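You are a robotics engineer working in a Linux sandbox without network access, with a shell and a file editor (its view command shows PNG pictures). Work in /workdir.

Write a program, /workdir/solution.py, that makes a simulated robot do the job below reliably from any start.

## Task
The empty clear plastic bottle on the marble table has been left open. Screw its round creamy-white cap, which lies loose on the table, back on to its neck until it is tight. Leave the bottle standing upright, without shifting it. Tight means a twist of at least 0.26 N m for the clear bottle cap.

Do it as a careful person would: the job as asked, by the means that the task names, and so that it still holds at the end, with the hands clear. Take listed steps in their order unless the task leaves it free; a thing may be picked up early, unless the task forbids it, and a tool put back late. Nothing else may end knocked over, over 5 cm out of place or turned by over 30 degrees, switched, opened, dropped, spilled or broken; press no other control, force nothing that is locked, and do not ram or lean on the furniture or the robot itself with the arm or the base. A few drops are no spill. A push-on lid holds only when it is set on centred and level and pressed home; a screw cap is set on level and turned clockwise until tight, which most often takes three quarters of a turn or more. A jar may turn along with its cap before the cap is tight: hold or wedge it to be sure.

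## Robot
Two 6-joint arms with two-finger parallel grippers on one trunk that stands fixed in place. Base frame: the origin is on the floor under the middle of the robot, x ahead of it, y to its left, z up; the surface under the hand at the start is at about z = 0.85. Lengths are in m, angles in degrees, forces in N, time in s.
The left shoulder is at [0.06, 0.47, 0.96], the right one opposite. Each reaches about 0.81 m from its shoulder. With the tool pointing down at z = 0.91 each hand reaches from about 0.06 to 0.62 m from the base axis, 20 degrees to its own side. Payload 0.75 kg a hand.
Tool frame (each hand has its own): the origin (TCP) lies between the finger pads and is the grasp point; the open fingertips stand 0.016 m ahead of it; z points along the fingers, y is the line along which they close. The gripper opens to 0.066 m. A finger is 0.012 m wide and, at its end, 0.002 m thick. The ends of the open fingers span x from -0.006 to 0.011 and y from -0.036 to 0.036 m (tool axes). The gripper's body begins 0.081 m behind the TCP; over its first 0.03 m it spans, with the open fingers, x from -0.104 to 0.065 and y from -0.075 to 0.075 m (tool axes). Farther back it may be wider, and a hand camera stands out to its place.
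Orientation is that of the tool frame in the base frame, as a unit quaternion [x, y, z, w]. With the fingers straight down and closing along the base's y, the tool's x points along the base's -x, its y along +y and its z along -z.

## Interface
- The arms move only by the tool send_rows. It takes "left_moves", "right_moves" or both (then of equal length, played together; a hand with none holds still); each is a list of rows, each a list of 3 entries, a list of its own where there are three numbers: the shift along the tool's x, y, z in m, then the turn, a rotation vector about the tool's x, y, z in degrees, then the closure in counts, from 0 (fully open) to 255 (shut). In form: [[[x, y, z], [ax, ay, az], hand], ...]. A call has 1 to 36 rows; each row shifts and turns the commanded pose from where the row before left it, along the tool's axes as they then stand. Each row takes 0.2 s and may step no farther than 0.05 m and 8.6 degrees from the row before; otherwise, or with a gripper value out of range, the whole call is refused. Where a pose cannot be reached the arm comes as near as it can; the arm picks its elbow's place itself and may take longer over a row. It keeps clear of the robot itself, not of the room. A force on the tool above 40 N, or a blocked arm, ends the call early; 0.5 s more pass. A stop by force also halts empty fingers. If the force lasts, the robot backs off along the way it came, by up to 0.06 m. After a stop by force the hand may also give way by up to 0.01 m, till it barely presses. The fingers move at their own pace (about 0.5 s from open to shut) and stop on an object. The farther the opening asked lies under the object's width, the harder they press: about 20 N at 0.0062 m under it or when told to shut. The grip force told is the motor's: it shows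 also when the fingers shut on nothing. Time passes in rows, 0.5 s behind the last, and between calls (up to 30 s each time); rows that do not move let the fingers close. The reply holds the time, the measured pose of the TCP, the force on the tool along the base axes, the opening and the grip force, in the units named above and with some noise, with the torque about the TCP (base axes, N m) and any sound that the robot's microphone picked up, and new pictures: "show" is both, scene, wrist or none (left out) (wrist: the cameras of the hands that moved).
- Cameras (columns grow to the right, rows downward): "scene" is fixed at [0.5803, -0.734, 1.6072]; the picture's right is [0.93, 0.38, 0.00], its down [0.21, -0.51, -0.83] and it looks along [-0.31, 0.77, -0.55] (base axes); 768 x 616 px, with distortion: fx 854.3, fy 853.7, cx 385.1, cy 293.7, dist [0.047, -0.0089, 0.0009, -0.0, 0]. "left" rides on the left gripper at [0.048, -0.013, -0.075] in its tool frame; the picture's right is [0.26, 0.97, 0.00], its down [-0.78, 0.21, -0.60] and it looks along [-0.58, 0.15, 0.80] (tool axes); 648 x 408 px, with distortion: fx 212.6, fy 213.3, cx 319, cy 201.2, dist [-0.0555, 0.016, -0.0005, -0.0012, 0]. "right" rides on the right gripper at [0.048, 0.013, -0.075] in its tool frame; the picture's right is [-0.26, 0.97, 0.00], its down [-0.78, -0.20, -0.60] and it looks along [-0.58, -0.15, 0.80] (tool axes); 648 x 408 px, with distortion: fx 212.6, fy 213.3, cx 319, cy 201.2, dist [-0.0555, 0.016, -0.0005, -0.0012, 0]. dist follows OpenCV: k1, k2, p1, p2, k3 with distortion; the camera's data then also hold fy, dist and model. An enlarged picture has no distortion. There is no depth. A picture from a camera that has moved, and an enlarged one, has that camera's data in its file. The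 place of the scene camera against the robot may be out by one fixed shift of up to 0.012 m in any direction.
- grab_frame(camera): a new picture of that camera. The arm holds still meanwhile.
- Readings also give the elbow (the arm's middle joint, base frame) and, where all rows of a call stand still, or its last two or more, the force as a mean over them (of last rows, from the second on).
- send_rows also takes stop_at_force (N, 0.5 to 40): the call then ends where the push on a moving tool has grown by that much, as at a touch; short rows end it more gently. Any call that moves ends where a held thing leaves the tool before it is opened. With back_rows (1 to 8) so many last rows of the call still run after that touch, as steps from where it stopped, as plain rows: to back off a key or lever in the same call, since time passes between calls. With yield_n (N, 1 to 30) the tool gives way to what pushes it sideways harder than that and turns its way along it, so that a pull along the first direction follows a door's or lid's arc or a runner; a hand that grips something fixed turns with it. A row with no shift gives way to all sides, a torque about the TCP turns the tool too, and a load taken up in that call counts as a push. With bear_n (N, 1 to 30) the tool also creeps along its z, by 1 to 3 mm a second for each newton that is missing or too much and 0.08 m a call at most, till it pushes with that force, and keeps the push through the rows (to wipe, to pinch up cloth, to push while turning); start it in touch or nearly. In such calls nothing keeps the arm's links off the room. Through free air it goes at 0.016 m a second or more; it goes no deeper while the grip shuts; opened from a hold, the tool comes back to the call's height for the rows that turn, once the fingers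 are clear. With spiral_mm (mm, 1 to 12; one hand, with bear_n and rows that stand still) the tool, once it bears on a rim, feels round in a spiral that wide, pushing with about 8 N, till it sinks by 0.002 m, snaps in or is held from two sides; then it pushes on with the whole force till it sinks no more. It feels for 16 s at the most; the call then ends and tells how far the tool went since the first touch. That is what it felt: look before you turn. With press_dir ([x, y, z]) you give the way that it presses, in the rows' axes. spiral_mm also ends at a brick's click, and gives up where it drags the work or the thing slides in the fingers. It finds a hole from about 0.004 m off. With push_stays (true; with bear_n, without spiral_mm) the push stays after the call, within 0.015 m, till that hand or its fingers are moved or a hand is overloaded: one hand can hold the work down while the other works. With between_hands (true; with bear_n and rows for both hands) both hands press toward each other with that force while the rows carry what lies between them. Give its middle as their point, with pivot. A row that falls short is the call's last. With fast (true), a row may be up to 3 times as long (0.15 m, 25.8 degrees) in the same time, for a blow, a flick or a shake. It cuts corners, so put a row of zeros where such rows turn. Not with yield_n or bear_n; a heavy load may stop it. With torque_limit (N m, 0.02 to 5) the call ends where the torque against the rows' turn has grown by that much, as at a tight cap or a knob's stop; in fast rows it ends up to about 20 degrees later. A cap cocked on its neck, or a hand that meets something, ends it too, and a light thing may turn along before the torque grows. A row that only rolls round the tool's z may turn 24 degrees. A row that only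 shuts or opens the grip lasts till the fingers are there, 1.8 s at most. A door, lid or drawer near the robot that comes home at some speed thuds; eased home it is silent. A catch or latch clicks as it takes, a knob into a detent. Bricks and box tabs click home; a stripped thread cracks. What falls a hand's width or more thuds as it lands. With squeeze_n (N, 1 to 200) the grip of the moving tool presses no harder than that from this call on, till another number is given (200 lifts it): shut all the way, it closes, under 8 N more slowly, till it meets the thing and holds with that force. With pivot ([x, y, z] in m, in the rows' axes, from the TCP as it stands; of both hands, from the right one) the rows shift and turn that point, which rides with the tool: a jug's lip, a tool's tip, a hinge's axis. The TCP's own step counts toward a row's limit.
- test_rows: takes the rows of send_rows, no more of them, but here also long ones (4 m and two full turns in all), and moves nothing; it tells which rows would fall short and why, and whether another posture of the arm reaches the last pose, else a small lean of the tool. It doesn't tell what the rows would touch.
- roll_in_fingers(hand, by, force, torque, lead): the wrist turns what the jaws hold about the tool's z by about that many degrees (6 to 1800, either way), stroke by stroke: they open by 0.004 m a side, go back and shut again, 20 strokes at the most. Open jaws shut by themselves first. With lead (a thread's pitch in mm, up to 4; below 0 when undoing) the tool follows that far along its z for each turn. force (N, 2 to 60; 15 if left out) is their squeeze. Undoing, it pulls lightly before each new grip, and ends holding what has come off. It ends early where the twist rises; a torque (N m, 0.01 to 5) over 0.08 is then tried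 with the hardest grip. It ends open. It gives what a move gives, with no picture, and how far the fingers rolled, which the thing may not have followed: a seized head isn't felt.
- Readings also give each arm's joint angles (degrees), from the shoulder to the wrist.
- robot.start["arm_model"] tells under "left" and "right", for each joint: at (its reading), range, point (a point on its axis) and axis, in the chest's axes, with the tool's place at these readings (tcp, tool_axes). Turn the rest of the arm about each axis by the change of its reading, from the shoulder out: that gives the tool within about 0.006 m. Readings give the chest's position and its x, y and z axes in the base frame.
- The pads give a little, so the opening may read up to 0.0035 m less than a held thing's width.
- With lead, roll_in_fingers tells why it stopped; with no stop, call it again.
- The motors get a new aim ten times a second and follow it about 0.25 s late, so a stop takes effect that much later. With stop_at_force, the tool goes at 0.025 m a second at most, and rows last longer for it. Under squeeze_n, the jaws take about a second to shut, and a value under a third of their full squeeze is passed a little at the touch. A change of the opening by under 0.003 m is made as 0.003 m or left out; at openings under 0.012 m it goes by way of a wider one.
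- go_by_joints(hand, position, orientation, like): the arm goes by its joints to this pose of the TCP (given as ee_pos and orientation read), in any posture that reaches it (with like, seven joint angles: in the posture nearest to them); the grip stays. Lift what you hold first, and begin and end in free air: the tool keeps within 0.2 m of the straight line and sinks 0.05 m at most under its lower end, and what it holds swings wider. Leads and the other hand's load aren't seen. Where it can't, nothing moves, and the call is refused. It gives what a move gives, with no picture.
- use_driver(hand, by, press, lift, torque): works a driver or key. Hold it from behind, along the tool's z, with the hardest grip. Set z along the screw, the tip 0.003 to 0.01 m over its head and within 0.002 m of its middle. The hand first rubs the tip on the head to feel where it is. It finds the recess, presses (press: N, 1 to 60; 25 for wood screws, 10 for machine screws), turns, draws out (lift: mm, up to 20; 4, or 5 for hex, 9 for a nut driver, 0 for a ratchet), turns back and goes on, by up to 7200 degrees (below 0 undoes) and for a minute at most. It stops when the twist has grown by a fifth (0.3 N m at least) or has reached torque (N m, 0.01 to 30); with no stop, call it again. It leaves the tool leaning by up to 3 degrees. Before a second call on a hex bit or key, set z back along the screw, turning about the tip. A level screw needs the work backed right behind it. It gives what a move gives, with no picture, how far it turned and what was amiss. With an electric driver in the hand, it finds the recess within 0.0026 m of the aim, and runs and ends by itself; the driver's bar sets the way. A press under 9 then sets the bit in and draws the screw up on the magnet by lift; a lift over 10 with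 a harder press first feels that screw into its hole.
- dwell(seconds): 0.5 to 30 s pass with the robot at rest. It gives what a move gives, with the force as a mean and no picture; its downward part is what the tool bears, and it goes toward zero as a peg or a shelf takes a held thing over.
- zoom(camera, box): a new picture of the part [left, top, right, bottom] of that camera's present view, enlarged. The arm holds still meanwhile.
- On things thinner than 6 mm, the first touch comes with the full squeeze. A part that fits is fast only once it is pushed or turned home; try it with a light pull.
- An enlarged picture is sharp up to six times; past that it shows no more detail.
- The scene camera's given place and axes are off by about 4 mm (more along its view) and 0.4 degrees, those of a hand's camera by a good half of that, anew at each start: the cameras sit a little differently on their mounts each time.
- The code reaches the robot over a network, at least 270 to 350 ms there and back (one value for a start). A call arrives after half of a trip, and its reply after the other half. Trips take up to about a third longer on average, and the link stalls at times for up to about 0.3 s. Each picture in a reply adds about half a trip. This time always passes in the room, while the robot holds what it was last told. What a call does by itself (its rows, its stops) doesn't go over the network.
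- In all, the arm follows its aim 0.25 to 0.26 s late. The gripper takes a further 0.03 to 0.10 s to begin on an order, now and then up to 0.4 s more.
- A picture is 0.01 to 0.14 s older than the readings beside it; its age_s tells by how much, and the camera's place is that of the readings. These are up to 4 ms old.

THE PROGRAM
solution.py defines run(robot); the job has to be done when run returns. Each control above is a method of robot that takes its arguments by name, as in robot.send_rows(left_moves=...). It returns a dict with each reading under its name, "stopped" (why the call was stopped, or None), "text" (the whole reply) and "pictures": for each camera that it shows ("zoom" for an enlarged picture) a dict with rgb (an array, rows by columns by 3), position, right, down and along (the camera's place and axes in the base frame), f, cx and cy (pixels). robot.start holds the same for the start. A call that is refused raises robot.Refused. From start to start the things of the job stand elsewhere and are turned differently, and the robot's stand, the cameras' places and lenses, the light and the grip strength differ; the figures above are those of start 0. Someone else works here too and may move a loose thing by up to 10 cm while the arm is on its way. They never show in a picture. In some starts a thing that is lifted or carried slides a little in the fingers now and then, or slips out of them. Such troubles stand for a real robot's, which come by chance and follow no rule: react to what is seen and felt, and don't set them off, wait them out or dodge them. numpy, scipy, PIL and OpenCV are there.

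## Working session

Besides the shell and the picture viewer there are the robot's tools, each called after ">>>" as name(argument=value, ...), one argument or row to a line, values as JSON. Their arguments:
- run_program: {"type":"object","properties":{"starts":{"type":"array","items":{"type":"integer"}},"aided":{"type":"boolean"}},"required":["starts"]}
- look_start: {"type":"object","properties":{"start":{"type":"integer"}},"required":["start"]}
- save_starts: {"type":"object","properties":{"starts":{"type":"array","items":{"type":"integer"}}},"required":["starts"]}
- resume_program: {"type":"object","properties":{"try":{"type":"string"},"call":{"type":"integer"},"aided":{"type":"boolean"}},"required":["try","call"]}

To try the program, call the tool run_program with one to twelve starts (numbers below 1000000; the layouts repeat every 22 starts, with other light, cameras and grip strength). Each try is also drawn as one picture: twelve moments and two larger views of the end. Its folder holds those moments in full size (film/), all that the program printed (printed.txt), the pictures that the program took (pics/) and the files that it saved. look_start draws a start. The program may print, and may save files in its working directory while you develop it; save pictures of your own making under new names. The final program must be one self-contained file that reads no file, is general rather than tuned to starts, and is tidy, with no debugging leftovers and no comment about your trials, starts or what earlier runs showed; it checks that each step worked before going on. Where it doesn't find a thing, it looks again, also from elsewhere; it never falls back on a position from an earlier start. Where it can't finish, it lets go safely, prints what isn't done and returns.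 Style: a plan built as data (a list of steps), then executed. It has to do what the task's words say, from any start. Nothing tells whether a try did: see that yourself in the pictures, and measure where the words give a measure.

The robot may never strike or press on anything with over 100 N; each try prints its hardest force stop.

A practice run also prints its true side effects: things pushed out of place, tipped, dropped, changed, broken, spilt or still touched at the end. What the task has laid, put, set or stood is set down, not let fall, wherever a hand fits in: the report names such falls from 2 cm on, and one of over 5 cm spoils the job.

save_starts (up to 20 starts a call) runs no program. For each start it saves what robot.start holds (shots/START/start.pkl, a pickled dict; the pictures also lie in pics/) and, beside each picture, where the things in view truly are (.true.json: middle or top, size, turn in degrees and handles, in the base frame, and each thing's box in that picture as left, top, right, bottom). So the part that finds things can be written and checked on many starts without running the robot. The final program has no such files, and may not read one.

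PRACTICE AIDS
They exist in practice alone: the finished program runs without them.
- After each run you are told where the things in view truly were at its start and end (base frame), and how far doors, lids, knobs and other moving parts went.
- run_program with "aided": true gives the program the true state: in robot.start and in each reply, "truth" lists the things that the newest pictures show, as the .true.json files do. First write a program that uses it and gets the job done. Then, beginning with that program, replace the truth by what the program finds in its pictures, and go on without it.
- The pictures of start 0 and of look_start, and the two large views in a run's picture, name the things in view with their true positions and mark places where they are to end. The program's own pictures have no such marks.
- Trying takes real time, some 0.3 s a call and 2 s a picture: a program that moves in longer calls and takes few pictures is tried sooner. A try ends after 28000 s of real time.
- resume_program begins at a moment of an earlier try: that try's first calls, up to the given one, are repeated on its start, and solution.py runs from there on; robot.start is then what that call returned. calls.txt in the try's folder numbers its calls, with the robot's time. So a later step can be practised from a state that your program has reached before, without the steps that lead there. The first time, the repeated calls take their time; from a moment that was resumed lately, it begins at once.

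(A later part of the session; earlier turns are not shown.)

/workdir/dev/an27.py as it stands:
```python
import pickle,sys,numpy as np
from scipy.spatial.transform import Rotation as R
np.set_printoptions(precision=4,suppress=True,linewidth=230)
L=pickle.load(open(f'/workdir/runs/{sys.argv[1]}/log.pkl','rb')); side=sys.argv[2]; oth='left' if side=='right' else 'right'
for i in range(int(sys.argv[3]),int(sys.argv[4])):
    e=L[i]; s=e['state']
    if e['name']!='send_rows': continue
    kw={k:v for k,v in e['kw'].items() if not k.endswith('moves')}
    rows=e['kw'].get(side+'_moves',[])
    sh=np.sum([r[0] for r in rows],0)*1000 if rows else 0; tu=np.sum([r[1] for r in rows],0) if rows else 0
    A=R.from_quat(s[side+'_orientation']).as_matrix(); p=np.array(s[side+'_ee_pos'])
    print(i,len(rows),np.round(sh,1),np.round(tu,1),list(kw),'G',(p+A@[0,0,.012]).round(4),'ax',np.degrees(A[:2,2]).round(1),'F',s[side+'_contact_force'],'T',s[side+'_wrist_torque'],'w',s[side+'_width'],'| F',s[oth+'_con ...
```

```bash
cd /workdir && cat src/p5*
```

```text
# ---------------------------------------------------------------- the job

THREAD = 270  # the turn from seated to tight, roughly
TWIST = 0.36  # N m beyond free running; tight is 0.26
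NOD = 4       # how far the holder is tipped down to press the bottle on to the table
SEARCH_CENTRES = [(0.36, 0.0), (0.56, 0.0), (0.3, 0.24), (0.3, -0.24), (0.52, 0.24), (0.52, -0.24)]
HOLDER_WAY = [(0.19, 0.2), (0.075, 0.105), (0.035, 0.1), (0.0, 0.1)]  # standoff and height


class Job:
    def __init__(self, robot):
        self.link = Link(robot)
        self.arms = [Arm(self.link, side) for side in ('left', 'right')]
        self.scene, self.table = Camera(self.link, 'scene'), TableMap()
        self.worker, self.holder = self.arms
        self.bottle = None          # where its foot is
        self.cap = None             # its pose when last seen out of the fingers
        self.carried = None         # its pose in the tool frame, while it is carried
        self.rest = None            # the pose in which a carried cap can be set down
        self.turned = 0.0           # how far it has been turned on the neck
        self.offset = np.zeros(3)   # the holder's true place less the one it reads
        self.hold = None            # where the holder reads the bottle's foot to be
        self.stroke = None          # lean, and first and last heading, of a stroke of the screwing
        self.neck_level = None      # the working hand's levelling over the neck

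    def planner(self):
        return Planner(self.arms, self.bottle, self.table.clutter(self.cap))

    def nearer_arm(self, point):
        return min(self.arms, key=lambda arm: length(arm.shoulder - point))

    def work_with(self, arm):
        self.worker, self.holder = self.arms if arm is self.arms[0] else self.arms[::-1]
        self.offset = np.zeros(3)

    # Looking

    def confirm(self, camera, frame, thing, guess, doubt=None):
        """Fit a thing in an enlarged picture of where it is thought to be. Gives the fit or None."""
        doubt = doubt or camera.doubt
        picture = camera.close_up(frame, guess.at(thing.middle), thing.size + 2 * doubt[0])
        fit = fit_near(picture, thing, guess, doubt, tries=6)
        DBG.fit(picture, thing, fit, camera.name)  #DBG
        return fit if fit.score > thing.sure and thing.shading_fits(picture, fit) else None

    def search(self, camera, thing, centre, reach=0.13):
        """Look for a thing on the table round a centre. Gives the fit or None."""
        frame = camera.frame()
        self.table.add(frame)
        if not frame.shows(centre + np.vstack([np.zeros(3), np.eye(3), -np.eye(3)]) * reach / 2).any():
            return None
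        picture = camera.close_up(frame, centre + thing.middle * UP, reach + thing.size)
        fits = [refine(picture, thing, pose, camera.doubt, 1.0)
                for pose in likely_poses(picture, thing, centre, reach, most=10)]
        DBG('search', thing.name, camera.name, centre, [(round(f.score, 2), round(tilt_of(f.axis))) for f in sorted(fits, key=lambda f: -f.score)][:6])  #DBG
        tried = []
        for fit in best_first(fits):
            if fit.score < 0.6 * thing.sure or len(tried) == 4:
                break
            if all(length(fit.foot - other.foot) > 0.004 or fit.axis @ other.axis < 0.9 for other in tried):
                tried.append(fit)
                if found := self.confirm(camera, frame, thing, fit):
                    return found
        return None

    def find(self, thing, last):
        """How a thing rests on the table: by the fixed camera, or else by a hand's camera from above."""
        centres = [np.array([x, y, TABLE]) for x, y in SEARCH_CENTRES]
        if last is not None:
            centres = [np.r_[last[:2], TABLE], *sorted(centres, key=lambda c: length(c - last))]
        for centre in centres:
            if fit := self.search(self.scene, thing, centre):
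                place, ray = fit.settled().ground(), fit.foot - self.scene.frame().eye
                place = place + ray * (TABLE - place[2]) / ray[2]
                unmoved = last is not None and length(place - last) < 0.03  # a hand's close look was more exact
                return resting(last if unmoved else place, fit.settled().axis)
        for centre in centres:
            arm = self.nearer_arm(centre)
            self.travel(arm, *arm.pointing_at(centre + 0.27 * UP - 0.13 * direction(arm.heading(centre))))
            fit = self.search(arm.camera, thing, centre)
            self.park(arm)
            if fit:
                return resting(np.r_[fit.settled().ground()[:2], TABLE], fit.settled().axis)
        raise Failed(f'the {thing.name} is nowhere to be seen')

    def level_by(self, bottle):
        """Level the working hand by a fit of the upright bottle, and note where that is."""
        tcp, correction = self.worker.pose()[0], upright(bottle.axis)
        self.worker.level = correction @ self.worker.level
        self.bottle = tcp + correction @ (bottle.foot - tcp)

    def view_bottle(self, doubt, hidden=None):
        """Look at the bottle from above, past the carried cap if that is `hidden`."""
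        camera, guess = self.worker.camera, Fit(self.bottle, UP)
        picture = camera.close_up(camera.frame(), guess.at(BOTTLE.middle), BOTTLE.size + 2 * doubt[0])
        if hidden is not None:
            picture.hide(hidden.points(CAP_BODY))
        guesses = [guess, *likely_poses(picture, NEAR_BOTTLE, self.bottle, reach=0.045, most=1)]
        fit = best_first(fit_near(picture, NEAR_BOTTLE, guess, doubt, tries=5) for guess in guesses)[0]
        DBG.fit(picture, BOTTLE, fit, 'view')  #DBG
        if fit.score < NEAR_BOTTLE.sure or length((fit.at(MOUTH) - self.bottle) * FLAT) > 0.016:
            raise Failed('the bottle is not where it was', resume='clear the view')
        self.level_by(fit)

    def view_holder(self, doubt):
        """See how far the holder truly stands from where it reads, against the bottle; this also levels it."""
        arm, (position, axes) = self.worker, self.holder.pose()
        guess, opening = position + self.offset, self.holder.read('width')
        fingers = guess + np.vstack([finger_points(opening, side, (0, 10, 20, 35)) for side in (1, -1)]) @ axes.T
        poses = Planner.views(arm, self.bottle, fingers, guess + OPEN_HAND @ axes.T)
        pictures, feet = [], []
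        for pose in sorted(poses, key=lambda pose: length(arm.posture(*pose) - arm.joints())):
            self.travel(arm, *pose)
            self.view_bottle((0.003, 0.003, 1.0))
            pictures.append(arm.camera.close_up(arm.camera.frame(), guess, 0.05 + doubt))
            feet.append(self.bottle)
        self.bottle = np.mean(feet, 0)
        for picture, foot in zip(pictures, feet):
            picture.eye, picture.contrast = picture.eye + self.bottle - foot, 0.4
        seen, seen_axes, score = fit_fingers(pictures, guess, axes, opening, doubt)
        DBG.fingers(pictures, seen, seen_axes, opening, score, position, axes)  #DBG
        if score < 0.33:
            raise Failed('the holding hand is not to be seen beside the bottle')
        self.holder.level = seen_axes @ axes.T @ self.holder.level
        self.offset = seen - position
        self.hold = self.bottle - self.offset

    def sight_cap(self):
        """See from the working hand where the cap lies. Gives how far that is from where it was thought to be."""
        arm, before = self.worker, self.cap
        self.travel(arm, *arm.pointing_at(before.ground() + 0.03 * UP, 0.17))
        fit = self.search(arm.camera, CAP, before.ground(), reach=0.045)
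        if not fit or fit.settled().axis @ before.axis < 0.9:
            raise Failed('the cap is not where it was', resume='clear the view')
        self.cap = fit.settled()
        return self.cap.ground() - before.ground()

    def view_cap(self, doubt):
        """Look at the cap from close by, and note where it is. Gives the fit or None."""
        camera = self.worker.camera
        fit = self.confirm(camera, camera.frame(), NEAR_CAP, self.cap, doubt)
        if fit:
            self.cap = fit.settled()
        return fit

    def note_carried(self, cap, rest):
        position, axes = self.worker.pose()
        self.carried, self.rest = Fit(axes.T @ (cap.foot - position), axes.T @ cap.axis), rest

    def view_carried(self):
        """See how the cap lies in the fingers. Gives its pose in the base frame."""
        arm = self.worker
        self.check_grip()
        position, axes = arm.pose()
        guess, frame = Fit(position + axes @ self.carried.foot, axes @ self.carried.axis), arm.camera.frame()
        fit = (self.confirm(arm.camera, frame, NEAR_CAP, guess, (0.002, 0.002, 3.0))
               or self.confirm(arm.camera, frame, NEAR_CAP, guess, (0.005, 0.005, 8.0)) or guess)
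        self.note_carried(fit, self.rest)
        DBG('carried', self.carried.at(0.008), np.degrees(np.arcsin(self.carried.axis[:2])))  #DBG
        return fit

    def view_neck(self):
        """See the neck under the carried cap. Gives the way from the middle of the mouth to that of the cap's rim."""
        cap, camera, guess = self.view_carried(), self.worker.camera, Fit(self.bottle, UP)
        picture = camera.close_up(camera.frame(), guess.at(NECK.middle), NECK.size)
        picture.hide(cap.points(CAP_BODY))
        fit = fit_near(picture, NECK, guess, (0.003, 0.001, 0.5), tries=8)
        DBG.fit(picture, NECK, fit, 'neck')  #DBG
        if fit.score < NECK.sure:
            raise Failed('the neck is not to be seen under the cap')
        self.bottle = fit.at(CAP_SEAT) - CAP_SEAT * UP
        miss = cap.at(CAP_MIDDLE) - self.bottle - (MOUTH + CAP_MIDDLE) * UP
        DBG.truth(f'miss {(miss * 1000).round(1)} piv {np.degrees(np.arcsin(self.carried.axis[0])):.0f} ')  #DBG
        return miss

    def has_cap(self):
        return self.worker.closure == 255 and abs(self.worker.read('width') - CAP_WIDTH) < 0.003

    def check_grip(self):
        if not self.has_cap():
            raise Failed('the cap is not in the fingers', resume='clear the view')

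    # Moving about

    def rise(self, arm, height=0.2):
        position, axes = arm.pose()
        if position[2] < TABLE + height - 0.01:
            arm.slide(*arm.nearest(np.r_[position[:2], TABLE + height], axes))

    def travel(self, arm, position, axes):
        """Swing a hand to a pose: by a higher way with the cap, or near the bottle or the other arm."""
        other, = (a for a in self.arms if a is not arm)
        things = [other.body(other.joints()) + self.offset * (other is self.holder)]
        obstacles = cKDTree(np.vstack(things + ([] if self.bottle is None else [self.bottle + BOTTLE_SKIN])))
        for height in (0.18, 0.23, 0.27) if self.carried and arm is self.worker else (0, 0.16, 0.19, 0.23, 0.27):
            start, end = (arm.nearest(np.r_[p[:2], max(p[2], TABLE + height)], a) if height else (p, a)
                          for p, a in (arm.pose(), (position, axes)))
            way = np.linspace(arm.posture(*start) if height else arm.joints(), arm.posture(*end), 16)
            gaps = [gap(obstacles, arm.body(joints)) for joints in way]
            if min(gaps) > min(0.026, 0.8 * gaps[0], 0.8 * gaps[-1]):
                break
        DBG('travel', arm.side, height, np.round([gaps[0], min(gaps), gaps[-1]], 3))  #DBG
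        if height:
            self.rise(arm, height)
        arm.swing(*end)
        if end[0][2] > position[2]:
            arm.slide(position, axes)

    def park(self, arm):
        """Take a hand that is in free air up and out to its own side."""
        self.rise(arm)
        self.travel(arm, *arm.pointing_at(np.array([0.24, 0.6 * arm.shoulder[1], TABLE + 0.27])))

    def over(self, position, axes):
        """The pose from which the working hand comes down to one on the table."""
        return self.worker.nearest(position + 0.15 * UP - 0.05 * axes[:, 2] * FLAT, axes)

    def holder_way(self):
        return [hold_pose(self.holder, self.hold, *stage) for stage in HOLDER_WAY]

    def has_bottle(self):
        """Whether the holder has the shoulder, and so low on it that the cap cannot come down on the fingers."""
        return CAP_WIDTH + 0.003 < self.holder.read('width') < OPEN - 0.004

    def grip_bottle(self):
        """Shut the holder, which is astride the bottle, and press down: else its fingers creep up the slope."""
        holder = self.holder
        for lower in (0, 0.002, 0.004):
            self.open_holder()
            holder.go(*hold_pose(holder, self.hold - lower * UP), step=0.005, across=0.0015, along=0.003, angle=1.2)
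            DBG.truth('before grip')  #DBG
            holder.grip(SHUT, squeeze=5)
            DBG.truth(f'light grip {holder.read("width")}')  #DBG
            holder.nod(NOD)
            holder.grip(SHUT, squeeze=20)
            DBG.truth(f'pressed {holder.read("width")} {holder.pose()[0]} {holder.read("contact_force")}')  #DBG
            if self.has_bottle():
                return
        raise Failed('the fingers did not get the bottle by its shoulder')

    def open_holder(self):
        """Open and stop pressing, both at once."""
        if self.holder.closure:
            self.holder.closure = 0
            self.holder.nod(-NOD)
            DBG.truth(f'holder open {self.holder.pose()[0]} {self.holder.read("width")}')  #DBG

    def release_bottle(self):
        """If the holder is at the bottle: open it and back it out along its fingers."""
        holder = self.holder
        position, axes = holder.pose()
        if tilt_of(-axes[:, 2]) > 75 and position[2] < TABLE + 0.14:
            self.open_holder()
            position, axes = position + 0.01 * UP, holder.pose()[1]
            holder.go(position, axes, across=0.004, along=0.006, angle=3.0)
            DBG.truth(f'holder up {holder.pose()[0]} {holder.read("contact_force")}')  #DBG
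            holder.slide(position - 0.07 * axes[:, 2] + 0.01 * UP, axes, step=0.012)
            holder.slide(position - 0.14 * axes[:, 2] + 0.07 * UP, axes)

    # Handling the cap

    def take_cap(self, grasp):
        """Come down on the cap by sight, pinch it and lift it."""
        arm = self.worker
        position, axes = pinch_pose(self.cap, grasp.heading, grasp.lean)
        self.travel(arm, *self.over(position, axes))
        for distance, doubt in ((0.04, (0.005, 0.005, 2.5)), (0.018, (0.002, 0.002, 2.0))):
            arm.slide(*arm.nearest(position - distance * (axes[:, 2] - 0.3 * UP), axes))
            if not self.view_cap(doubt):
                raise Failed('the cap is not where it was')
            position, axes = pinch_pose(self.cap, grasp.heading, grasp.lean)
        arm.go(position, axes, step=0.008, across=0.0015, along=0.003, angle=1.5)
        arm.press(seconds=1.6)
        DBG.truth('before pick')  #DBG
        arm.grip(SHUT)
        DBG.truth(f'picked {arm.read("width")} {arm.read("grip_force")}')  #DBG
        self.check_grip()
        position, axes = arm.pose()
< truncated lines 279-311 >
...ose(self.cap, self.bottle, grasp)
        arm.go(position + 0.006 * UP, axes, step=0.008, across=0.003, along=0.003, angle=2.0)
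        arm.press(seconds=2.4)
        DBG.truth('on top')  #DBG
        arm.slide(arm.pose()[0] + way, axes, step=0.005, **arm.lightly_down())
        DBG.truth('drawn')  #DBG
        arm.slide(*arm.nearest(arm.pose()[0] + 0.03 * UP, axes), step=0.01)

    def pass_cap(self, rest):
        """Pass an upended cap to the other hand, which so gets it from the top and can set it down at `rest`."""
        giver, taker, side = self.worker, self.holder, np.sign(self.worker.shoulder[1])
        lean = 90 + np.degrees(np.arctan2(self.carried.axis[0], self.carried.axis[2])) / 2
        giving, taking = hand_axes(-90 * side, lean), hand_axes(90 * side, lean, roll=90 * side)
        position, ahead = MEETING - giving @ self.carried.at(CAP_MIDDLE), taking[:, 2]
        self.park(giver)
        self.travel(giver, position + 0.08 * ahead * FLAT, giving)
        self.travel(taker, MEETING - 0.09 * ahead, taking)
        giver.slide(position, giving)
        try:
            offered, camera = self.view_carried(), taker.camera
            picture = camera.close_up(camera.frame(), offered.foot, TILE / 2 + CAP.size)
            cap = best_first(refine(picture, CAP, pose, camera.doubt, 1.0) for pose in matches(picture, CAP, offered))[0]
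            for distance in (0.045, 0.02, 0.003):
                guess = Fit(cap.at(CAP_HEIGHT) - CAP_HEIGHT * offered.axis, offered.axis)
                cap = self.confirm(camera, camera.frame(), NEAR_CAP, guess, (0.003, 0.004, 3.0))
                if not cap:
                    raise Failed('the cap is not to be seen in the other hand')
                taker.go(cap.at(CAP_MIDDLE) - taking @ PINCH - distance * ahead, taking, step=0.012, across=0.002, angle=2.0)
            DBG.truth('before take')  #DBG
            if abs(taker.grip(SHUT) - CAP_WIDTH) > 0.003:
                raise Failed('the other hand did not get the cap')
            self.work_with(taker)
            self.note_carried(cap, rest)
        finally:
            self.holder.grip(OPEN)
            position, axes = self.holder.pose()
            self.holder.slide(position - 0.09 * axes[:, 2], axes)
            DBG.truth('passed')  #DBG
        self.park(giver)

    def move_cap(self, move):
        """Bring the cap to a better place or lie."""
        self.work_with(move.arm)
        start = self.cap.ground()
        if min(length(place - self.bottle) for place in (start, move.result.ground())) < 0.14:
            self.survey_bottle()
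        error = self.sight_cap()
        if move.kind == 'drag':
            return self.drag_cap(move.grasp, move.result.ground() - start)
        self.take_cap(move.grasp)
        result = Fit(move.result.foot + error, move.result.axis)
        rest = pinch_pose(result, move.setting.heading, move.setting.lean)
        if move.kind == 'pass':
            self.pass_cap(rest)
        self.cap, self.rest = result, rest
        self.put_cap_down()

    def carry_lean(self):
        return np.degrees(np.arctan2(-self.carried.axis[0], -self.carried.axis[2]))

    def carry_pose(self, foot):
        """The pose that holds the carried cap level at a place."""
        for more in range(0, 40, 2):
            axes = hand_axes(self.worker.heading(self.bottle), self.carry_lean() + more)
            position = foot + CAP_MIDDLE * UP - axes @ self.carried.at(CAP_MIDDLE)
            if self.worker.reaches(position, axes):
                break
        return position, axes

    def take_seated_cap(self, heading, lean):
        """Come down round the cap on the neck and shut the fingers."""
        arm = self.worker
        arm.slide(*screw_pose(self.cap.foot + 0.016 * UP, heading, lean))
        fit = self.view_cap((0.002, 0.002, 2.0))
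        if not fit or tilt_of(fit.axis) > 8:
            raise Failed('the cap does not sit level on the neck')
        arm.go(*screw_pose(self.cap.foot, heading, lean), step=0.008, across=0.001, along=0.0015, angle=1.0)
        DBG.truth('before regrip')  #DBG
        arm.grip(SHUT)
        if not self.has_cap():
            raise Failed('the fingers did not get the cap on the neck')

    def turn_seated_cap(self, free):
        """Make one stroke; `free` gathers the torques of free running. Gives whether it met the full twist."""
        arm, (lean, first, last) = self.worker, self.stroke
        self.take_seated_cap(first, lean)
        left, twists, tight = first - last, [0.0], False
        while left > 3 and not tight:
            if free and (self.turned > THREAD - 45 or abs(twists[-1]) > 0.12):
                angle, torque = arm.twist(4, GRASP)
            else:
                angle, torque = arm.twist(min(left, 24), GRASP, torque_limit=0.25)
                free.append(torque)
            left, self.turned = left - max(angle, 2), self.turned + angle
            twists.append(torque - np.clip(np.median(free), 0, 0.2))
            tight = np.mean(twists[-2:]) > TWIST or twists[-1] > TWIST + 0.12
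            DBG.truth(f'turned {self.turned:.0f} torque {torque:.2f} twist {twists[-1]:.2f} holder {self.holder.read("wrist_torque")[2]} w{self.holder.read("width")}')  #DBG
        self.leave_seated_cap()
        return tight

    def leave_seated_cap(self):
        arm = self.worker
        arm.grip(AJAR)
        position, axes = arm.pose()
        arm.slide(*arm.nearest(position + 0.016 * UP, axes))

    # The steps

    def clear_view(self):
        self.put_cap_down()
        self.rise(self.worker)
        self.release_bottle()
        for arm in (self.worker, self.holder):
            self.park(arm)

    def find_things(self):
        self.bottle = self.find(BOTTLE, self.bottle).foot
        self.cap = self.find(CAP, self.cap and self.cap.ground())

    def choose_hands(self):
        """Give the cap to the hand that has it easier; if neither can fetch it as it lies, move it first."""
        for _ in range(5):
            planner = self.planner()
            _, arm = planner.worker(self.cap)
            DBG('hands', _, arm and arm.side, self.cap.ground(), self.cap.axis)  #DBG
            if arm:
                return self.work_with(arm)
            move = planner.move(self.cap) if any(planner.strokes.values()) else None
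            if move is None:
                break
            DBG('move', move.cost, move.kind, move.arm.side, move.grasp, move.setting, move.result.ground(), move.result.axis)  #DBG
            self.move_cap(move)
            self.clear_view()
            self.find_things()
        self.work_with(self.nearer_arm(self.bottle))
        self.survey_bottle()  # the next try goes by this more exact place
        raise Failed('as the things stand, the hands cannot both hold the bottle and bring the cap')

    def survey_bottle(self):
        arm = self.worker
        self.travel(arm, *arm.pointing_at(self.bottle, 0.21))
        fit = self.search(arm.camera, NEAR_BOTTLE, self.bottle, reach=0.045)
        if not fit:
            raise Failed('the bottle is not where it was')
        self.level_by(fit)
        self.travel(arm, *arm.pointing_at(self.bottle, 0.17))
        self.view_bottle((0.003, 0.003, 1.0))

    def measure_neck(self):
        """Find the neck against the hand's roll axis: views from two sides cancel the camera's own error."""
        arm, rows, places, levels = self.worker, [], [], []
        for roll in roll_range(arm):
            self.travel(arm, *arm.pointing_at(self.bottle + 0.04 * UP, 0.11, roll))
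            self.view_bottle((0.003, 0.002, 1.0))
            rows.append(np.c_[np.eye(3), -arm.pose()[1][:, :2]])
            places.append(self.bottle)
            levels.append(arm.level)
        solution = np.linalg.lstsq(np.vstack(rows), np.concatenate(places), rcond=None)[0]
        self.bottle = solution[:3]
        arm.camera.shift[:2] += solution[3:]
        DBG('neck', solution, turn_vector(levels[0]), turn_vector(levels[1]))  #DBG
        arm.level = self.neck_level = Rotation.from_matrix(np.array(levels)).mean().as_matrix()

    def line_up_holder(self):
        """Bring the holder up to the bottle by sight, note its way there, and take it out of the way again."""
        holder, self.hold = self.holder, self.bottle
        holder.level = np.eye(3)
        self.travel(holder, *self.holder_way()[0])
        holder.slide(*self.holder_way()[1])
        self.view_holder(0.01)
        holder.go(*self.holder_way()[2], step=0.012, across=0.002, along=0.004, angle=1.5)
        self.view_holder(0.003)
        for pose in self.holder_way()[1::-1]:
            holder.slide(*pose)
        self.park(holder)

    def pick_cap(self):
        self.put_cap_down()
        self.rise(self.worker, 0.15)
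        self.sight_cap()
        planner = self.planner()
        grasp, self.stroke = planner.fetch(self.worker, self.cap), planner.strokes[self.worker]
        DBG('grasp', grasp and np.round([grasp.cost, grasp.heading, grasp.lean], 1), round(self.worker.heading(self.cap.foot)))  #DBG
        if not grasp:
            raise Failed(f'the {self.worker.side} hand cannot get at the cap', resume='clear the view')
        self.take_cap(grasp)

    def carry_cap(self):
        self.travel(self.worker, *self.carry_pose(lookout(self.worker, self.bottle, self.carry_lean())))
        DBG.truth('over')  #DBG
        self.view_bottle((0.004, 0.004, 1.5), hidden=self.view_carried())

    def hold_bottle(self):
        holder, (far, near, close, astride) = self.holder, self.holder_way()
        self.travel(holder, *far)
        holder.slide(*near)
        holder.go(*close, step=0.012, across=0.002, along=0.004, angle=1.5)
        self.view_bottle((0.004, 0.004, 1.5), hidden=self.view_carried())
        holder.go(*astride, step=0.01, across=0.002, along=0.003, angle=1.5)
        self.grip_bottle()

    def set_cap_on(self):
        """Centre the cap over the mouth by sight and lower it; where it stays on the rim, feel for the way on."""
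        arm = self.worker
        self.view_bottle((0.004, 0.004, 1.5), hidden=self.view_carried())
        for _ in range(5):
            position, axes = self.carry_pose(self.bottle + (MOUTH + 0.004) * UP)
            for _ in range(4):
                arm.go(position, axes, step=0.01)
                miss = self.view_neck()
                position = arm.pose()[0] - miss + 0.004 * UP
                if length(miss[:2]) < 0.0012:
                    break
            arm.slide(position - 0.009 * UP, axes, step=0.002)
            DBG('down')  #DBG
            miss = self.view_neck()
            if miss[2] < -0.003:
                arm.press(seconds=2.4)
            elif length(miss[:2]) < 0.0035:
                DBG('spiral')  #DBG
                arm.press(seconds=2, spiral_mm=3)
            if self.view_neck()[2] < CAP_SEAT - MOUTH + 0.003:
                position, axes = arm.pose()
                self.cap, self.carried, self.turned = Fit(position + axes @ self.carried.foot, UP), None, 0.0
                DBG.truth('released')  #DBG
                return
            arm.slide(position + 0.005 * UP, axes, step=0.005)
        raise Failed('the cap does not go over the neck')

    def screw_cap(self):
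        """Turn stroke by stroke. A thread may bind under one grip, so the next one has to find it tight as well."""
        free, was_tight = [], False
        self.leave_seated_cap()
        self.worker.level = self.neck_level
        DBG('stroke', *self.stroke)  #DBG
        while self.turned < 3 * THREAD:
            if not self.has_bottle():
                self.grip_bottle()
            before = self.turned
            tight = self.turn_seated_cap(free)
            if tight and was_tight and self.turned - before < 20:
                if self.turned < THREAD - 50:
                    raise Failed('the cap jams before it is home')
                return
            was_tight = tight
        raise Failed('the cap does not get tight')

    def let_go(self):
        arm = self.worker
        arm.grip(OPEN)
        position, axes = arm.pose()
        arm.slide(*arm.nearest(position - 0.04 * axes[:, 2], axes))
        DBG.truth('worker up')  #DBG
        self.release_bottle()
        DBG.truth('holder out')  #DBG

    def check_result(self):
        fit = self.view_cap((0.004, 0.003, 2.0))
        if not fit or tilt_of(fit.axis) > 8:
            raise Failed('the cap is not to be seen level on the upright bottle')

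    def withdraw(self):
        self.clear_view()
        DBG.truth('end')  #DBG

    def stand_down(self):
        """Let go of everything and take the hands away, as far as that can be done."""
        for action in (self.put_cap_down, lambda: self.rise(self.worker), self.release_bottle, self.clear_view):
            with suppress(Failed):
                action()


# ---------------------------------------------------------------- the plan

@dataclass(frozen=True)
class Step:
    name: str
    action: Callable
    resume: str  # the step to go on from if this one fails


PLAN = [
    Step('clear the view', Job.clear_view, resume='clear the view'),
    Step('find the bottle and the cap', Job.find_things, resume='clear the view'),
    Step('choose the hands', Job.choose_hands, resume='clear the view'),
    Step('look the bottle over', Job.survey_bottle, resume='clear the view'),
    Step('measure the neck', Job.measure_neck, resume='clear the view'),
    Step('line up the holding hand', Job.line_up_holder, resume='clear the view'),
    Step('pick up the cap', Job.pick_cap, resume='pick up the cap'),
    Step('carry the cap to the bottle', Job.carry_cap, resume='clear the view'),
    Step('hold the bottle', Job.hold_bottle, resume='clear the view'),
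    Step('set the cap on the neck', Job.set_cap_on, resume='clear the view'),
    Step('screw the cap tight', Job.screw_cap, resume='screw the cap tight'),
    Step('let go', Job.let_go, resume='let go'),
    Step('check the result', Job.check_result, resume='check the result'),
    Step('withdraw the hands', Job.withdraw, resume='withdraw the hands'),
]

FAILURES_PER_STEP, FAILURES_IN_ALL = 5, 14


def run(robot):
    job, names = Job(robot), [step.name for step in PLAN]
    index, failures = 0, Counter()
    while index < len(PLAN):
        step = PLAN[index]
        DBG('==', step.name, job.link.readings['time_s'])  #DBG
        try:
            step.action(job)
            DBG.keep(job, f'k{index}')  #DBG
            index += 1
        except Failed as failure:
            print(f'Could not {step.name}: {failure}.')
            DBG('FAILED', failure); DBG.truth('')  #DBG
            failures[step.name] += 1
            if failures[step.name] == FAILURES_PER_STEP or sum(failures.values()) == FAILURES_IN_ALL:
                job.stand_down()
                print(f'Not done: {", ".join(names[index:])}.')
                return
            index = names.index(failure.resume or step.resume)
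    print('The cap is tight on the upright bottle.')
```

```bash
cd /workdir && cat src/p3.py
```

```text
# ---------------------------------------------------------------- the robot

class Link:
    """The robot, with its newest readings."""

    def __init__(self, robot):
        self.robot, self.readings = robot, dict(robot.start)

    def call(self, control, **arguments):
        try:
            reply = getattr(self.robot, control)(**arguments)
        except self.robot.Refused as refusal:
            raise Failed(f'the robot refused: {refusal}') from refusal
        self.readings.update(reply)
        return reply


class Camera:
    """The fixed camera."""
    doubt = (0.003, 0.002, 0.2)

    def __init__(self, link, name):
        self.link, self.name = link, name

    def place(self, eye, axes):
        return eye, axes

    def take(self, control, **arguments):
        data, = self.link.call(control, camera=self.name, **arguments)['pictures'].values()
        axes = Rotation.from_matrix(np.array([data['right'], data['down'], data['along']])).as_matrix()
        return Picture(data, *self.place(np.array(data['position'], float), axes))

    def frame(self):
        return self.take('grab_frame')

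    def close_up(self, frame, point, radius):
        """An enlarged picture of the ball round a point; `frame` is this camera's whole view."""
        size = np.array(frame.grey.shape[::-1])
        rim = frame.pixel(point + radius * np.vstack([frame.axes[:2], -frame.axes[:2]]))
        half = size * np.clip((np.ptp(rim, axis=0) / size).max(), 1 / 6, 0.98) / 2
        middle = np.clip((rim.min(0) + rim.max(0)) / 2, half, size - half)
        return self.take('zoom', box=[int(v) for v in (*(middle - half), *(middle + half))])


class HandCamera(Camera):
    """A hand's camera; `shift` is where it truly sits against its given place, in the tool frame."""
    doubt = (0.004, 0.006, 2.5)

    def __init__(self, arm):
        super().__init__(arm.link, arm.side)
        self.arm, self.shift = arm, np.zeros(3)

    def place(self, eye, axes):
        tcp, tool = self.arm.pose()
        return tcp + self.arm.level @ (eye - tcp) + tool @ self.shift, axes @ self.arm.level.T

    @cached_property
    def window(self):
        """A picture in the tool frame whose mask leaves out its border and the open fingers."""
        frame, (tcp, tool) = self.frame(), self.arm.pose()
        window = Picture(frame.data, tool.T @ (frame.eye - tcp), frame.axes @ tool)
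        cv2.rectangle(window.mask, (0, 0), window.mask.shape[::-1], 0, 30)
        for side in (1, -1):
            window.hide(finger_points(OPEN, side, (0, 55, 70)))
        return window

    def share_seen(self, points, position, axes):
        """The share of some points that would be in view with the open hand at a pose."""
        pixels = self.window.pixel((points - position) @ axes)
        return float(cv2.remap(self.window.mask, pixels[None], None, cv2.INTER_NEAREST).mean())


class Arm:
    """One arm. Orientations are true ones: `level` turns what the motors read into them."""
    JOINTS = [0, 1, 3, 4, 5, 6]
    SLACK = np.array([0.05, 0.8, 0.4, 0.1, 0.15, 0.1])  # half the play that friction leaves a joint
    SAG = np.array([0, -0.4, 0, 0, -0.1, 0])            # its aim less its angle, in the middle of the play
    NIMBLE = [0, 3, 4, 5]                               # the joints with little play
    WRIST, REACH = 0.2, 0.59                            # TCP to wrist, and wrist to shoulder at most

    def __init__(self, link, side):
        self.link, self.side = link, side
        model, chest = link.readings['arm_model'][side], np.array(link.readings['chest position'])
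        self.home_joints = np.array(model['at'])[self.JOINTS]
        self.joint_axes = unit(np.array(model['axis'])[self.JOINTS])
        self.joint_points = np.array(model['point'])[self.JOINTS] + chest
        self.limits = np.array(model['range'])[self.JOINTS]
        self.home = np.array(model['tcp']) + chest, Rotation.from_matrix(np.array(model['tool_axes']).T).as_matrix()
        self.shoulder = self.joint_points[1]
        self.level = np.eye(3)
        self.camera = HandCamera(self)
        self.closure = 0
        self.aim = self.joints()  # the joint angles from which the next rows are reckoned

    def read(self, name):
        return np.array(self.link.readings[f'{self.side}_{name}'])

    def pose(self):
        return self.read('ee_pos'), self.level @ Rotation.from_quat(self.read('orientation')).as_matrix()

    def heading(self, point):
        return bearing(point - self.shoulder)

    # Kinematics

    def forward(self, joints):
        """Position, orientation and Jacobian (per radian) of the tool, and where the joints are."""
        rotation, shift, axes, points = np.eye(3), np.zeros(3), [], []
        for axis, point, step in zip(self.joint_axes, self.joint_points,
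                                     turn(self.joint_axes * (joints - self.home_joints)[:, None])):
            axes.append(rotation @ axis)
            points.append(rotation @ point + shift)
            shift = shift + rotation @ (point - step @ point)
            rotation = rotation @ step
        position = rotation @ self.home[0] + shift
        jacobian = np.vstack([np.cross(axes, position - np.array(points)).T, np.transpose(axes)])
        return position, self.level @ rotation @ self.home[1], jacobian, points

    def inverse(self, position, axes, joints):
        """The joint angles near the given ones for a pose, or None."""
        weight = np.array([1, 1, 1, 0.2, 0.2, 0.2])
        for _ in range(60):
            at, facing_now, jacobian, _ = self.forward(joints)
            error = weight * np.r_[position - at, np.radians(self.level.T @ turn_vector(axes @ facing_now.T))]
            if length(error) < 2e-5:
                return joints
            jacobian = weight[:, None] * jacobian
            step = np.degrees(np.linalg.solve(jacobian.T @ jacobian + 1e-5 * np.eye(6), jacobian.T @ error))
            joints = joints + step / max(1, np.abs(step).max() / 15)
        return None

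    def joints(self):
        read = self.read('joint angles')[self.JOINTS]
        exact = self.inverse(*self.pose(), read)
        return read if exact is None else exact

    def reaches(self, position, axes):
        return length(position - self.WRIST * (self.level.T @ axes)[:, 2] - self.shoulder) < self.REACH

    def posture_for(self, position, axes, margin=10):
        """Joint angles for a pose, with the elbow up and a margin to their ends, or None."""
        swivel = self.home_joints[0] + self.joint_axes[0, 2] * (self.heading(position) - self.heading(self.home[0]))
        for pitch in (80, -45):
            joints = self.inverse(position, axes, np.array([swivel, 15, 85, 0, pitch, 0.0]))
            if joints is None or abs(wrap(joints[3])) > 80:
                continue
            joints = wrap(joints)
            if joints[4] < 0 and abs(joints[3]) > 25:  # a forearm rolled right over keeps the wrist bent the usual way
                joints = wrap(joints * [1, 1, 1, 1, -1, 1] + [0, 0, 0, 180, 0, 180])
            if np.minimum(joints - self.limits[:, 0], self.limits[:, 1] - joints).min() > margin:
                return joints
        return None

    def posture(self, position, axes):
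        joints = self.posture_for(position, axes, margin=0)
        if joints is None:
            raise Failed(f'the {self.side} hand cannot reach {np.round(position, 2)}')
        return joints

    def pointing_at(self, point, distance=0.0, roll=0.0):
        """The steepest pose within reach in which the hand points at a point from a distance."""
        for lean in range(0, 80, 2):
            axes = hand_axes(self.heading(point), lean, roll)
            if self.reaches(point - distance * axes[:, 2], axes):
                break
        return point - distance * axes[:, 2], axes

    def nearest(self, position, axes):
        """The pose, drawn towards the shoulder as far as the reach asks, or the wrist of a hand that points back."""
        inward = unit((self.shoulder - position) * FLAT)
        for distance in np.arange(0, 0.3, 0.005):
            drawn = position + distance * inward
            if self.reaches(drawn, axes) and (axes[:, 2] @ inward < 0.1 or self.posture_for(drawn, axes, 4) is not None):
                break
        return drawn, axes

    def body(self, joints):
        """Points that fill the hand and the forearm in a posture."""
        position, axes, _, points = self.forward(joints)
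        forearm = np.linspace(position - self.WRIST * axes[:, 2], points[2], 12)
        rods = [forearm + offset for offset in 0.035 * np.vstack([np.eye(3), -np.eye(3)])]
        return np.vstack([position + OPEN_HAND @ axes.T, *rods])

    # Motion

    def send(self, aims, **options):
        """Run the joints through a list of aims. Gives the last reply."""
        poses = [self.forward(aim)[:2] for aim in [self.aim, *aims]]
        rows = [[(old.T @ (to - at)).tolist(), turn_vector(old.T @ new).tolist(), self.closure]
                for (at, old), (to, new) in zip(poses, poses[1:])]
        before = self.joints()
        for first in range(0, len(rows), 36):
            reply = self.link.call('send_rows', **{f'{self.side}_moves': rows[first:first + 36]}, **options)
            if reply['stopped'] or 'out of reach' in reply['text']:
                self.aim = self.joints()
                return reply
        now = self.joints()
        play = np.where(np.abs(now - before) > 0.2, np.sign(now - before) * self.SLACK,
                        np.clip(aims[-1] - now - self.SAG, -1.5 * self.SLACK, 1.5 * self.SLACK))
        self.aim = now + self.SAG + (0 if 'bear_n' in options else play)
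        return reply

    def drive(self, aims, step, **options):
        """Move along aims, in rows no longer than step."""
        path = [self.aim]
        for aim in aims:
            start, count = path[-1], 1
            while True:
                piece = np.linspace(start, aim, count + 1)
                poses = [self.forward(joints) for joints in piece]
                if all(length(a[0] - b[0]) < step and length(turn_vector(a[1].T @ b[1])) < 8.4
                       for a, b in zip(poses, poses[1:])):
                    break
                count += 1 + count // 4
            path.extend(piece[1:])
        reply = self.send(path[1:] + path[-1:], **options)
        if reply['stopped']:
            raise Failed(f'the {self.side} hand was stopped on its way')

    def aim_for(self, joints):
        return joints + self.SAG + self.SLACK * np.clip((joints - self.joints()) / 0.1, -1, 1)

    def swing(self, position, axes, step=0.04):
        """Go to a pose by the joints."""
        joints = self.posture(position, axes)
        if joints[4] * self.aim[4] > 0:
            return self.drive([self.aim_for(joints)], step)
        # The wrist bends through straight on the way, which rows of poses cannot describe.
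        reply = self.link.call('go_by_joints', hand=self.side, position=position.tolist(), like=np.insert(joints, 2, 0).tolist(),
                               orientation=Rotation.from_matrix(self.level.T @ axes).as_quat().tolist())
        DBG('by joints', joints, self.joints(), reply['time_s'])  #DBG
        if reply['stopped']:
            self.aim = self.joints()
            raise Failed(f'the {self.side} hand was stopped on its way')
        self.aim = joints

    def slide(self, position, axes, step=0.025, **options):
        """Go to a pose in a straight line."""
        start, old = self.pose()
        first = joints = self.joints()
        rotation = turn_vector(old.T @ axes)
        count = int(max(length(position - start) / 0.02, length(rotation) / 8)) + 1
        path = []
        for share in np.arange(1, count + 1) / count:
            joints = self.inverse(start + share * (position - start), old @ turn(share * rotation), joints)
            if joints is None:
                raise Failed(f'the {self.side} hand cannot reach {np.round(position, 2)}')
            path.append(joints)
        self.drive([b + self.SAG + self.SLACK * np.clip((b - a) / 0.1, -1, 1)
                    for a, b in zip([first, *path], path)], step, **options)

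    def settle(self, position, axes, across=0.0008, along=0.002, angle=0.7):
        """Work off what friction has left of a move, with the nimble joints alone where they will do."""
        for _ in range(8):
            at, now = self.pose()
            weight = np.zeros((6, 6))
            weight[:3, :3] = now.T / np.array([across, across, along])[:, None]
            weight[3:, 3:] = np.eye(3) / np.radians(angle)
            error = weight @ np.r_[position - at, np.radians(self.level.T @ turn_vector(axes @ now.T))]
            DBG('settle', self.side, (now.T @ (position - at) * 1000).round(1), turn_vector(now.T @ axes).round(1))  #DBG
            if length(error[:3]) < 1 and length(error[3:]) < 1.2:
                return
            joints = self.joints()
            jacobian = weight @ self.forward(joints)[2]
            step = np.zeros(6)
            step[self.NIMBLE] = np.linalg.lstsq(jacobian[:, self.NIMBLE], error, rcond=None)[0]
            if length(jacobian @ step - error) > 0.9:
                step = np.linalg.solve(jacobian.T @ jacobian + 10 * np.eye(6), jacobian.T @ error)
            step, lag = np.degrees(step), self.aim - joints
            lead = np.where(step > 0, np.maximum(lag, self.SAG + self.SLACK), np.minimum(lag, self.SAG - self.SLACK))
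            self.drive([joints + np.where(np.abs(step) > 0.03, step + lead, self.SAG)], 0.02)

    def go(self, position, axes, step=0.025, **tolerances):
        self.slide(position, axes, step)
        self.settle(position, axes, **tolerances)

    def lightly_down(self):
        """The options of a move that bears down lightly."""
        return dict(bear_n=4, press_dir=(self.pose()[1].T @ -UP).tolist())

    def press(self, seconds, **options):
        self.send([self.aim] * round(seconds / 0.2), **self.lightly_down(), **options)

    def turn_about(self, pivot, rotation, **options):
        """Turn about a point of the tool, by a rotation vector in its axes."""
        count, still = int(np.ceil(length(rotation) / 8)), [0, 0, 0]
        rows = [[still, (rotation / count).tolist(), self.closure]] * count + [[still, still, self.closure]] * 2
        self.link.call('send_rows', **{f'{self.side}_moves': rows}, pivot=pivot.tolist(), **options)
        self.aim = self.joints() + self.SAG

    def twist(self, angle, pivot, **options):
        """Turn clockwise about the vertical through a point of the tool, bearing down. Gives angle and torque."""
        before = self.pose()[1]
        down = before.T @ -UP
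        self.turn_about(pivot, angle * down, **self.lightly_down(), **options)
        axes = self.pose()[1]
        return -turn_vector(axes @ before.T)[2], -(self.level @ self.read('wrist_torque')) @ axes[:, 2] / down[2]

    def nod(self, angle):
        """Tip a level hand down about a point behind the wrist: all joints then press together, like a spring."""
        self.turn_about(np.array([0, 0, -2 * self.WRIST]), np.array([0, angle, 0]))

    def grip(self, opening, squeeze=40):
        """Open or shut the fingers where the hand is. Gives the opening they came to."""
        self.closure = int(round(255 * (1 - opening / OPEN)))
        self.send([self.joints() + self.SAG], squeeze_n=squeeze)
        return float(self.read('width'))
```

```bash
cd /workdir && sed -n 274,316p src/p5.py; python dev/an27.py 056_start6 left 214 232; python dev/an27.py 056_start6 right 214 232; ls runs | tail -8
```

```text
        DBG.truth('before pick')  #DBG
        arm.grip(SHUT)
        DBG.truth(f'picked {arm.read("width")} {arm.read("grip_force")}')  #DBG
        self.check_grip()
        position, axes = arm.pose()
        self.note_carried(self.cap, rest=(position, axes))
        arm.slide(*arm.nearest(position + 0.03 * UP, axes))
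        DBG.truth('lifted')  #DBG
        self.view_carried()

    def put_cap_down(self):
        """Empty the working hand: a cap that it carries is set down on the table."""
        arm = self.worker
        if self.carried and self.has_cap():
            position, axes = self.rest
            self.travel(arm, *self.over(position, axes))
            arm.slide(*arm.nearest(position + 0.025 * UP, axes))
            arm.go(position + 0.012 * UP, axes, step=0.008, across=0.004, along=0.004, angle=2.0)
            arm.press(seconds=3)
            DBG.truth('set down')  #DBG
            arm.grip(OPEN)
            DBG.truth('opened')  #DBG
            arm.slide(*arm.nearest(arm.pose()[0] + 0.04 * UP, axes), step=0.01)
            DBG.truth('off')  #DBG
        elif arm.closure:
            arm.grip(OPEN)
        self.carried = None

    def drag_cap(self, grasp, way):
        """Set the shut fingers on the cap and draw it along."""
        arm = self.worker
        arm.grip(SHUT, squeeze=10)
        position, axes = drag_pose(self.cap, self.bottle, grasp)
        self.travel(arm, *self.over(position, axes))
        arm.slide(*arm.nearest(position - 0.04 * axes[:, 2], axes))
        if not self.view_cap((0.005, 0.005, 2.5)):
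            raise Failed('the cap is not where it was')
        position, axes = drag_pose(self.cap, self.bottle, grasp)
        arm.go(position + 0.006 * UP, axes, step=0.008, across=0.003, along=0.003, angle=2.0)
        arm.press(seconds=2.4)
        DBG.truth('on top')  #DBG
        arm.slide(arm.pose()[0] + way, axes, step=0.005, **arm.lightly_down())
        DBG.truth('drawn')  #DBG
214 2 [-0.6 -1.4  0.4] [ 0.5 -0.2 -0.2] [] G [0.4566 0.0921 0.9695] ax [  8.6 -10.5] F [-11.2, 12.0, -6.0] T [-0.12, -0.25, -0.01] w 0.0423 | F [-0.7, -1.6, 10.5] 0.0
219 12 [ 6.  -0.1 18.7] [0.1 1.5 0.1] [] G [0.4557 0.0902 0.9598] ax [  8.1 -10.4] F [-0.6, 2.5, 3.0] T [0.07, 0.14, 0.01] w 0.0423 | F [-0.8, -1.1, 10.8] 0.02
224 12 [0. 0. 0.] [0. 0. 0.] ['bear_n', 'press_dir'] G [0.4567 0.0911 0.9568] ax [  8.2 -10.5] F [5.9, -4.8, 3.3] T [-0.14, 0.19, -0.02] w 0.0423 | F [-0.3, -0.4, 0.6] 0.13
229 1 [-1.2  0.  -3.7] [-0.  -0.5  0. ] ['squeeze_n'] G [0.456  0.0914 0.957 ] ax [  8.1 -10.3] F [-4.7, 3.5, -4.0] T [-0.23, -0.14, 0.03] w 0.0573 | F [-1.2, -0.7, 0.8] 0.07
230 3 [ -6.   -0.2 -25.4] [-0.1 -0.9 -0. ] [] G [0.4556 0.0924 0.9721] ax [  7.8 -10. ] F [-1.1, 0.8, -8.2] T [-0.15, -0.29, -0.03] w 0.0573 | F [-1.4, -3.1, 1.7] 0.0
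231 4 [ 4.8  0.9 12.4] [ 4.4  5.7 20. ] [] G [0.4538 0.0933 0.9798] ax [  2.9 -10. ] F [-19.1, 16.6, -8.1] T [-0.17, -0.32, 0.07] w 0.0573 | F [-0.9, -1.5, 1.5] 0.04
214 0 0 0 [] G [0.4592 0.1    0.9361] ax [32.5 47.2] F [-0.7, -1.6, 10.5] T [-0.01, 0.0, 0.0] w 0.0522 | F [-11.2, 12.0, -6.0] -0.01
219 0 0 0 [] G [0.4591 0.1001 0.9361] ax [32.5 47.2] F [-0.8, -1.1, 10.8] T [0.02, 0.01, 0.02] w 0.052 | F [-0.6, 2.5, 3.0] 0.01
224 0 0 0 ['bear_n', 'press_dir'] G [0.4591 0.1    0.9367] ax [32.5 47.2] F [-0.3, -0.4, 0.6] T [-0.35, 0.2, 0.13] w 0.0513 | F [5.9, -4.8, 3.3] -0.02
229 0 0 0 ['squeeze_n'] G [0.4595 0.1002 0.9388] ax [32.4 47.3] F [-1.2, -0.7, 0.8] T [-0.11, 0.06, 0.07] w 0.0485 | F [-4.7, 3.5, -4.0] 0.03
230 0 0 0 [] G [0.4596 0.1006 0.9394] ax [32.5 47.2] F [-1.4, -3.1, 1.7] T [-0.2, 0.09, 0.0] w 0.0476 | F [-1.1, 0.8, -8.2] -0.03
231 0 0 0 [] G [0.4597 0.1006 0.9401] ax [32.6 47.1] F [-0.9, -1.5, 1.5] T [-0.1, 0.02, 0.04] w 0.0467 | F [-19.1, 16.6, -8.1] 0.07
054_start6
055_start20
055_start21
055_start3
055_start6
056_start16
056_start21
056_start6
```

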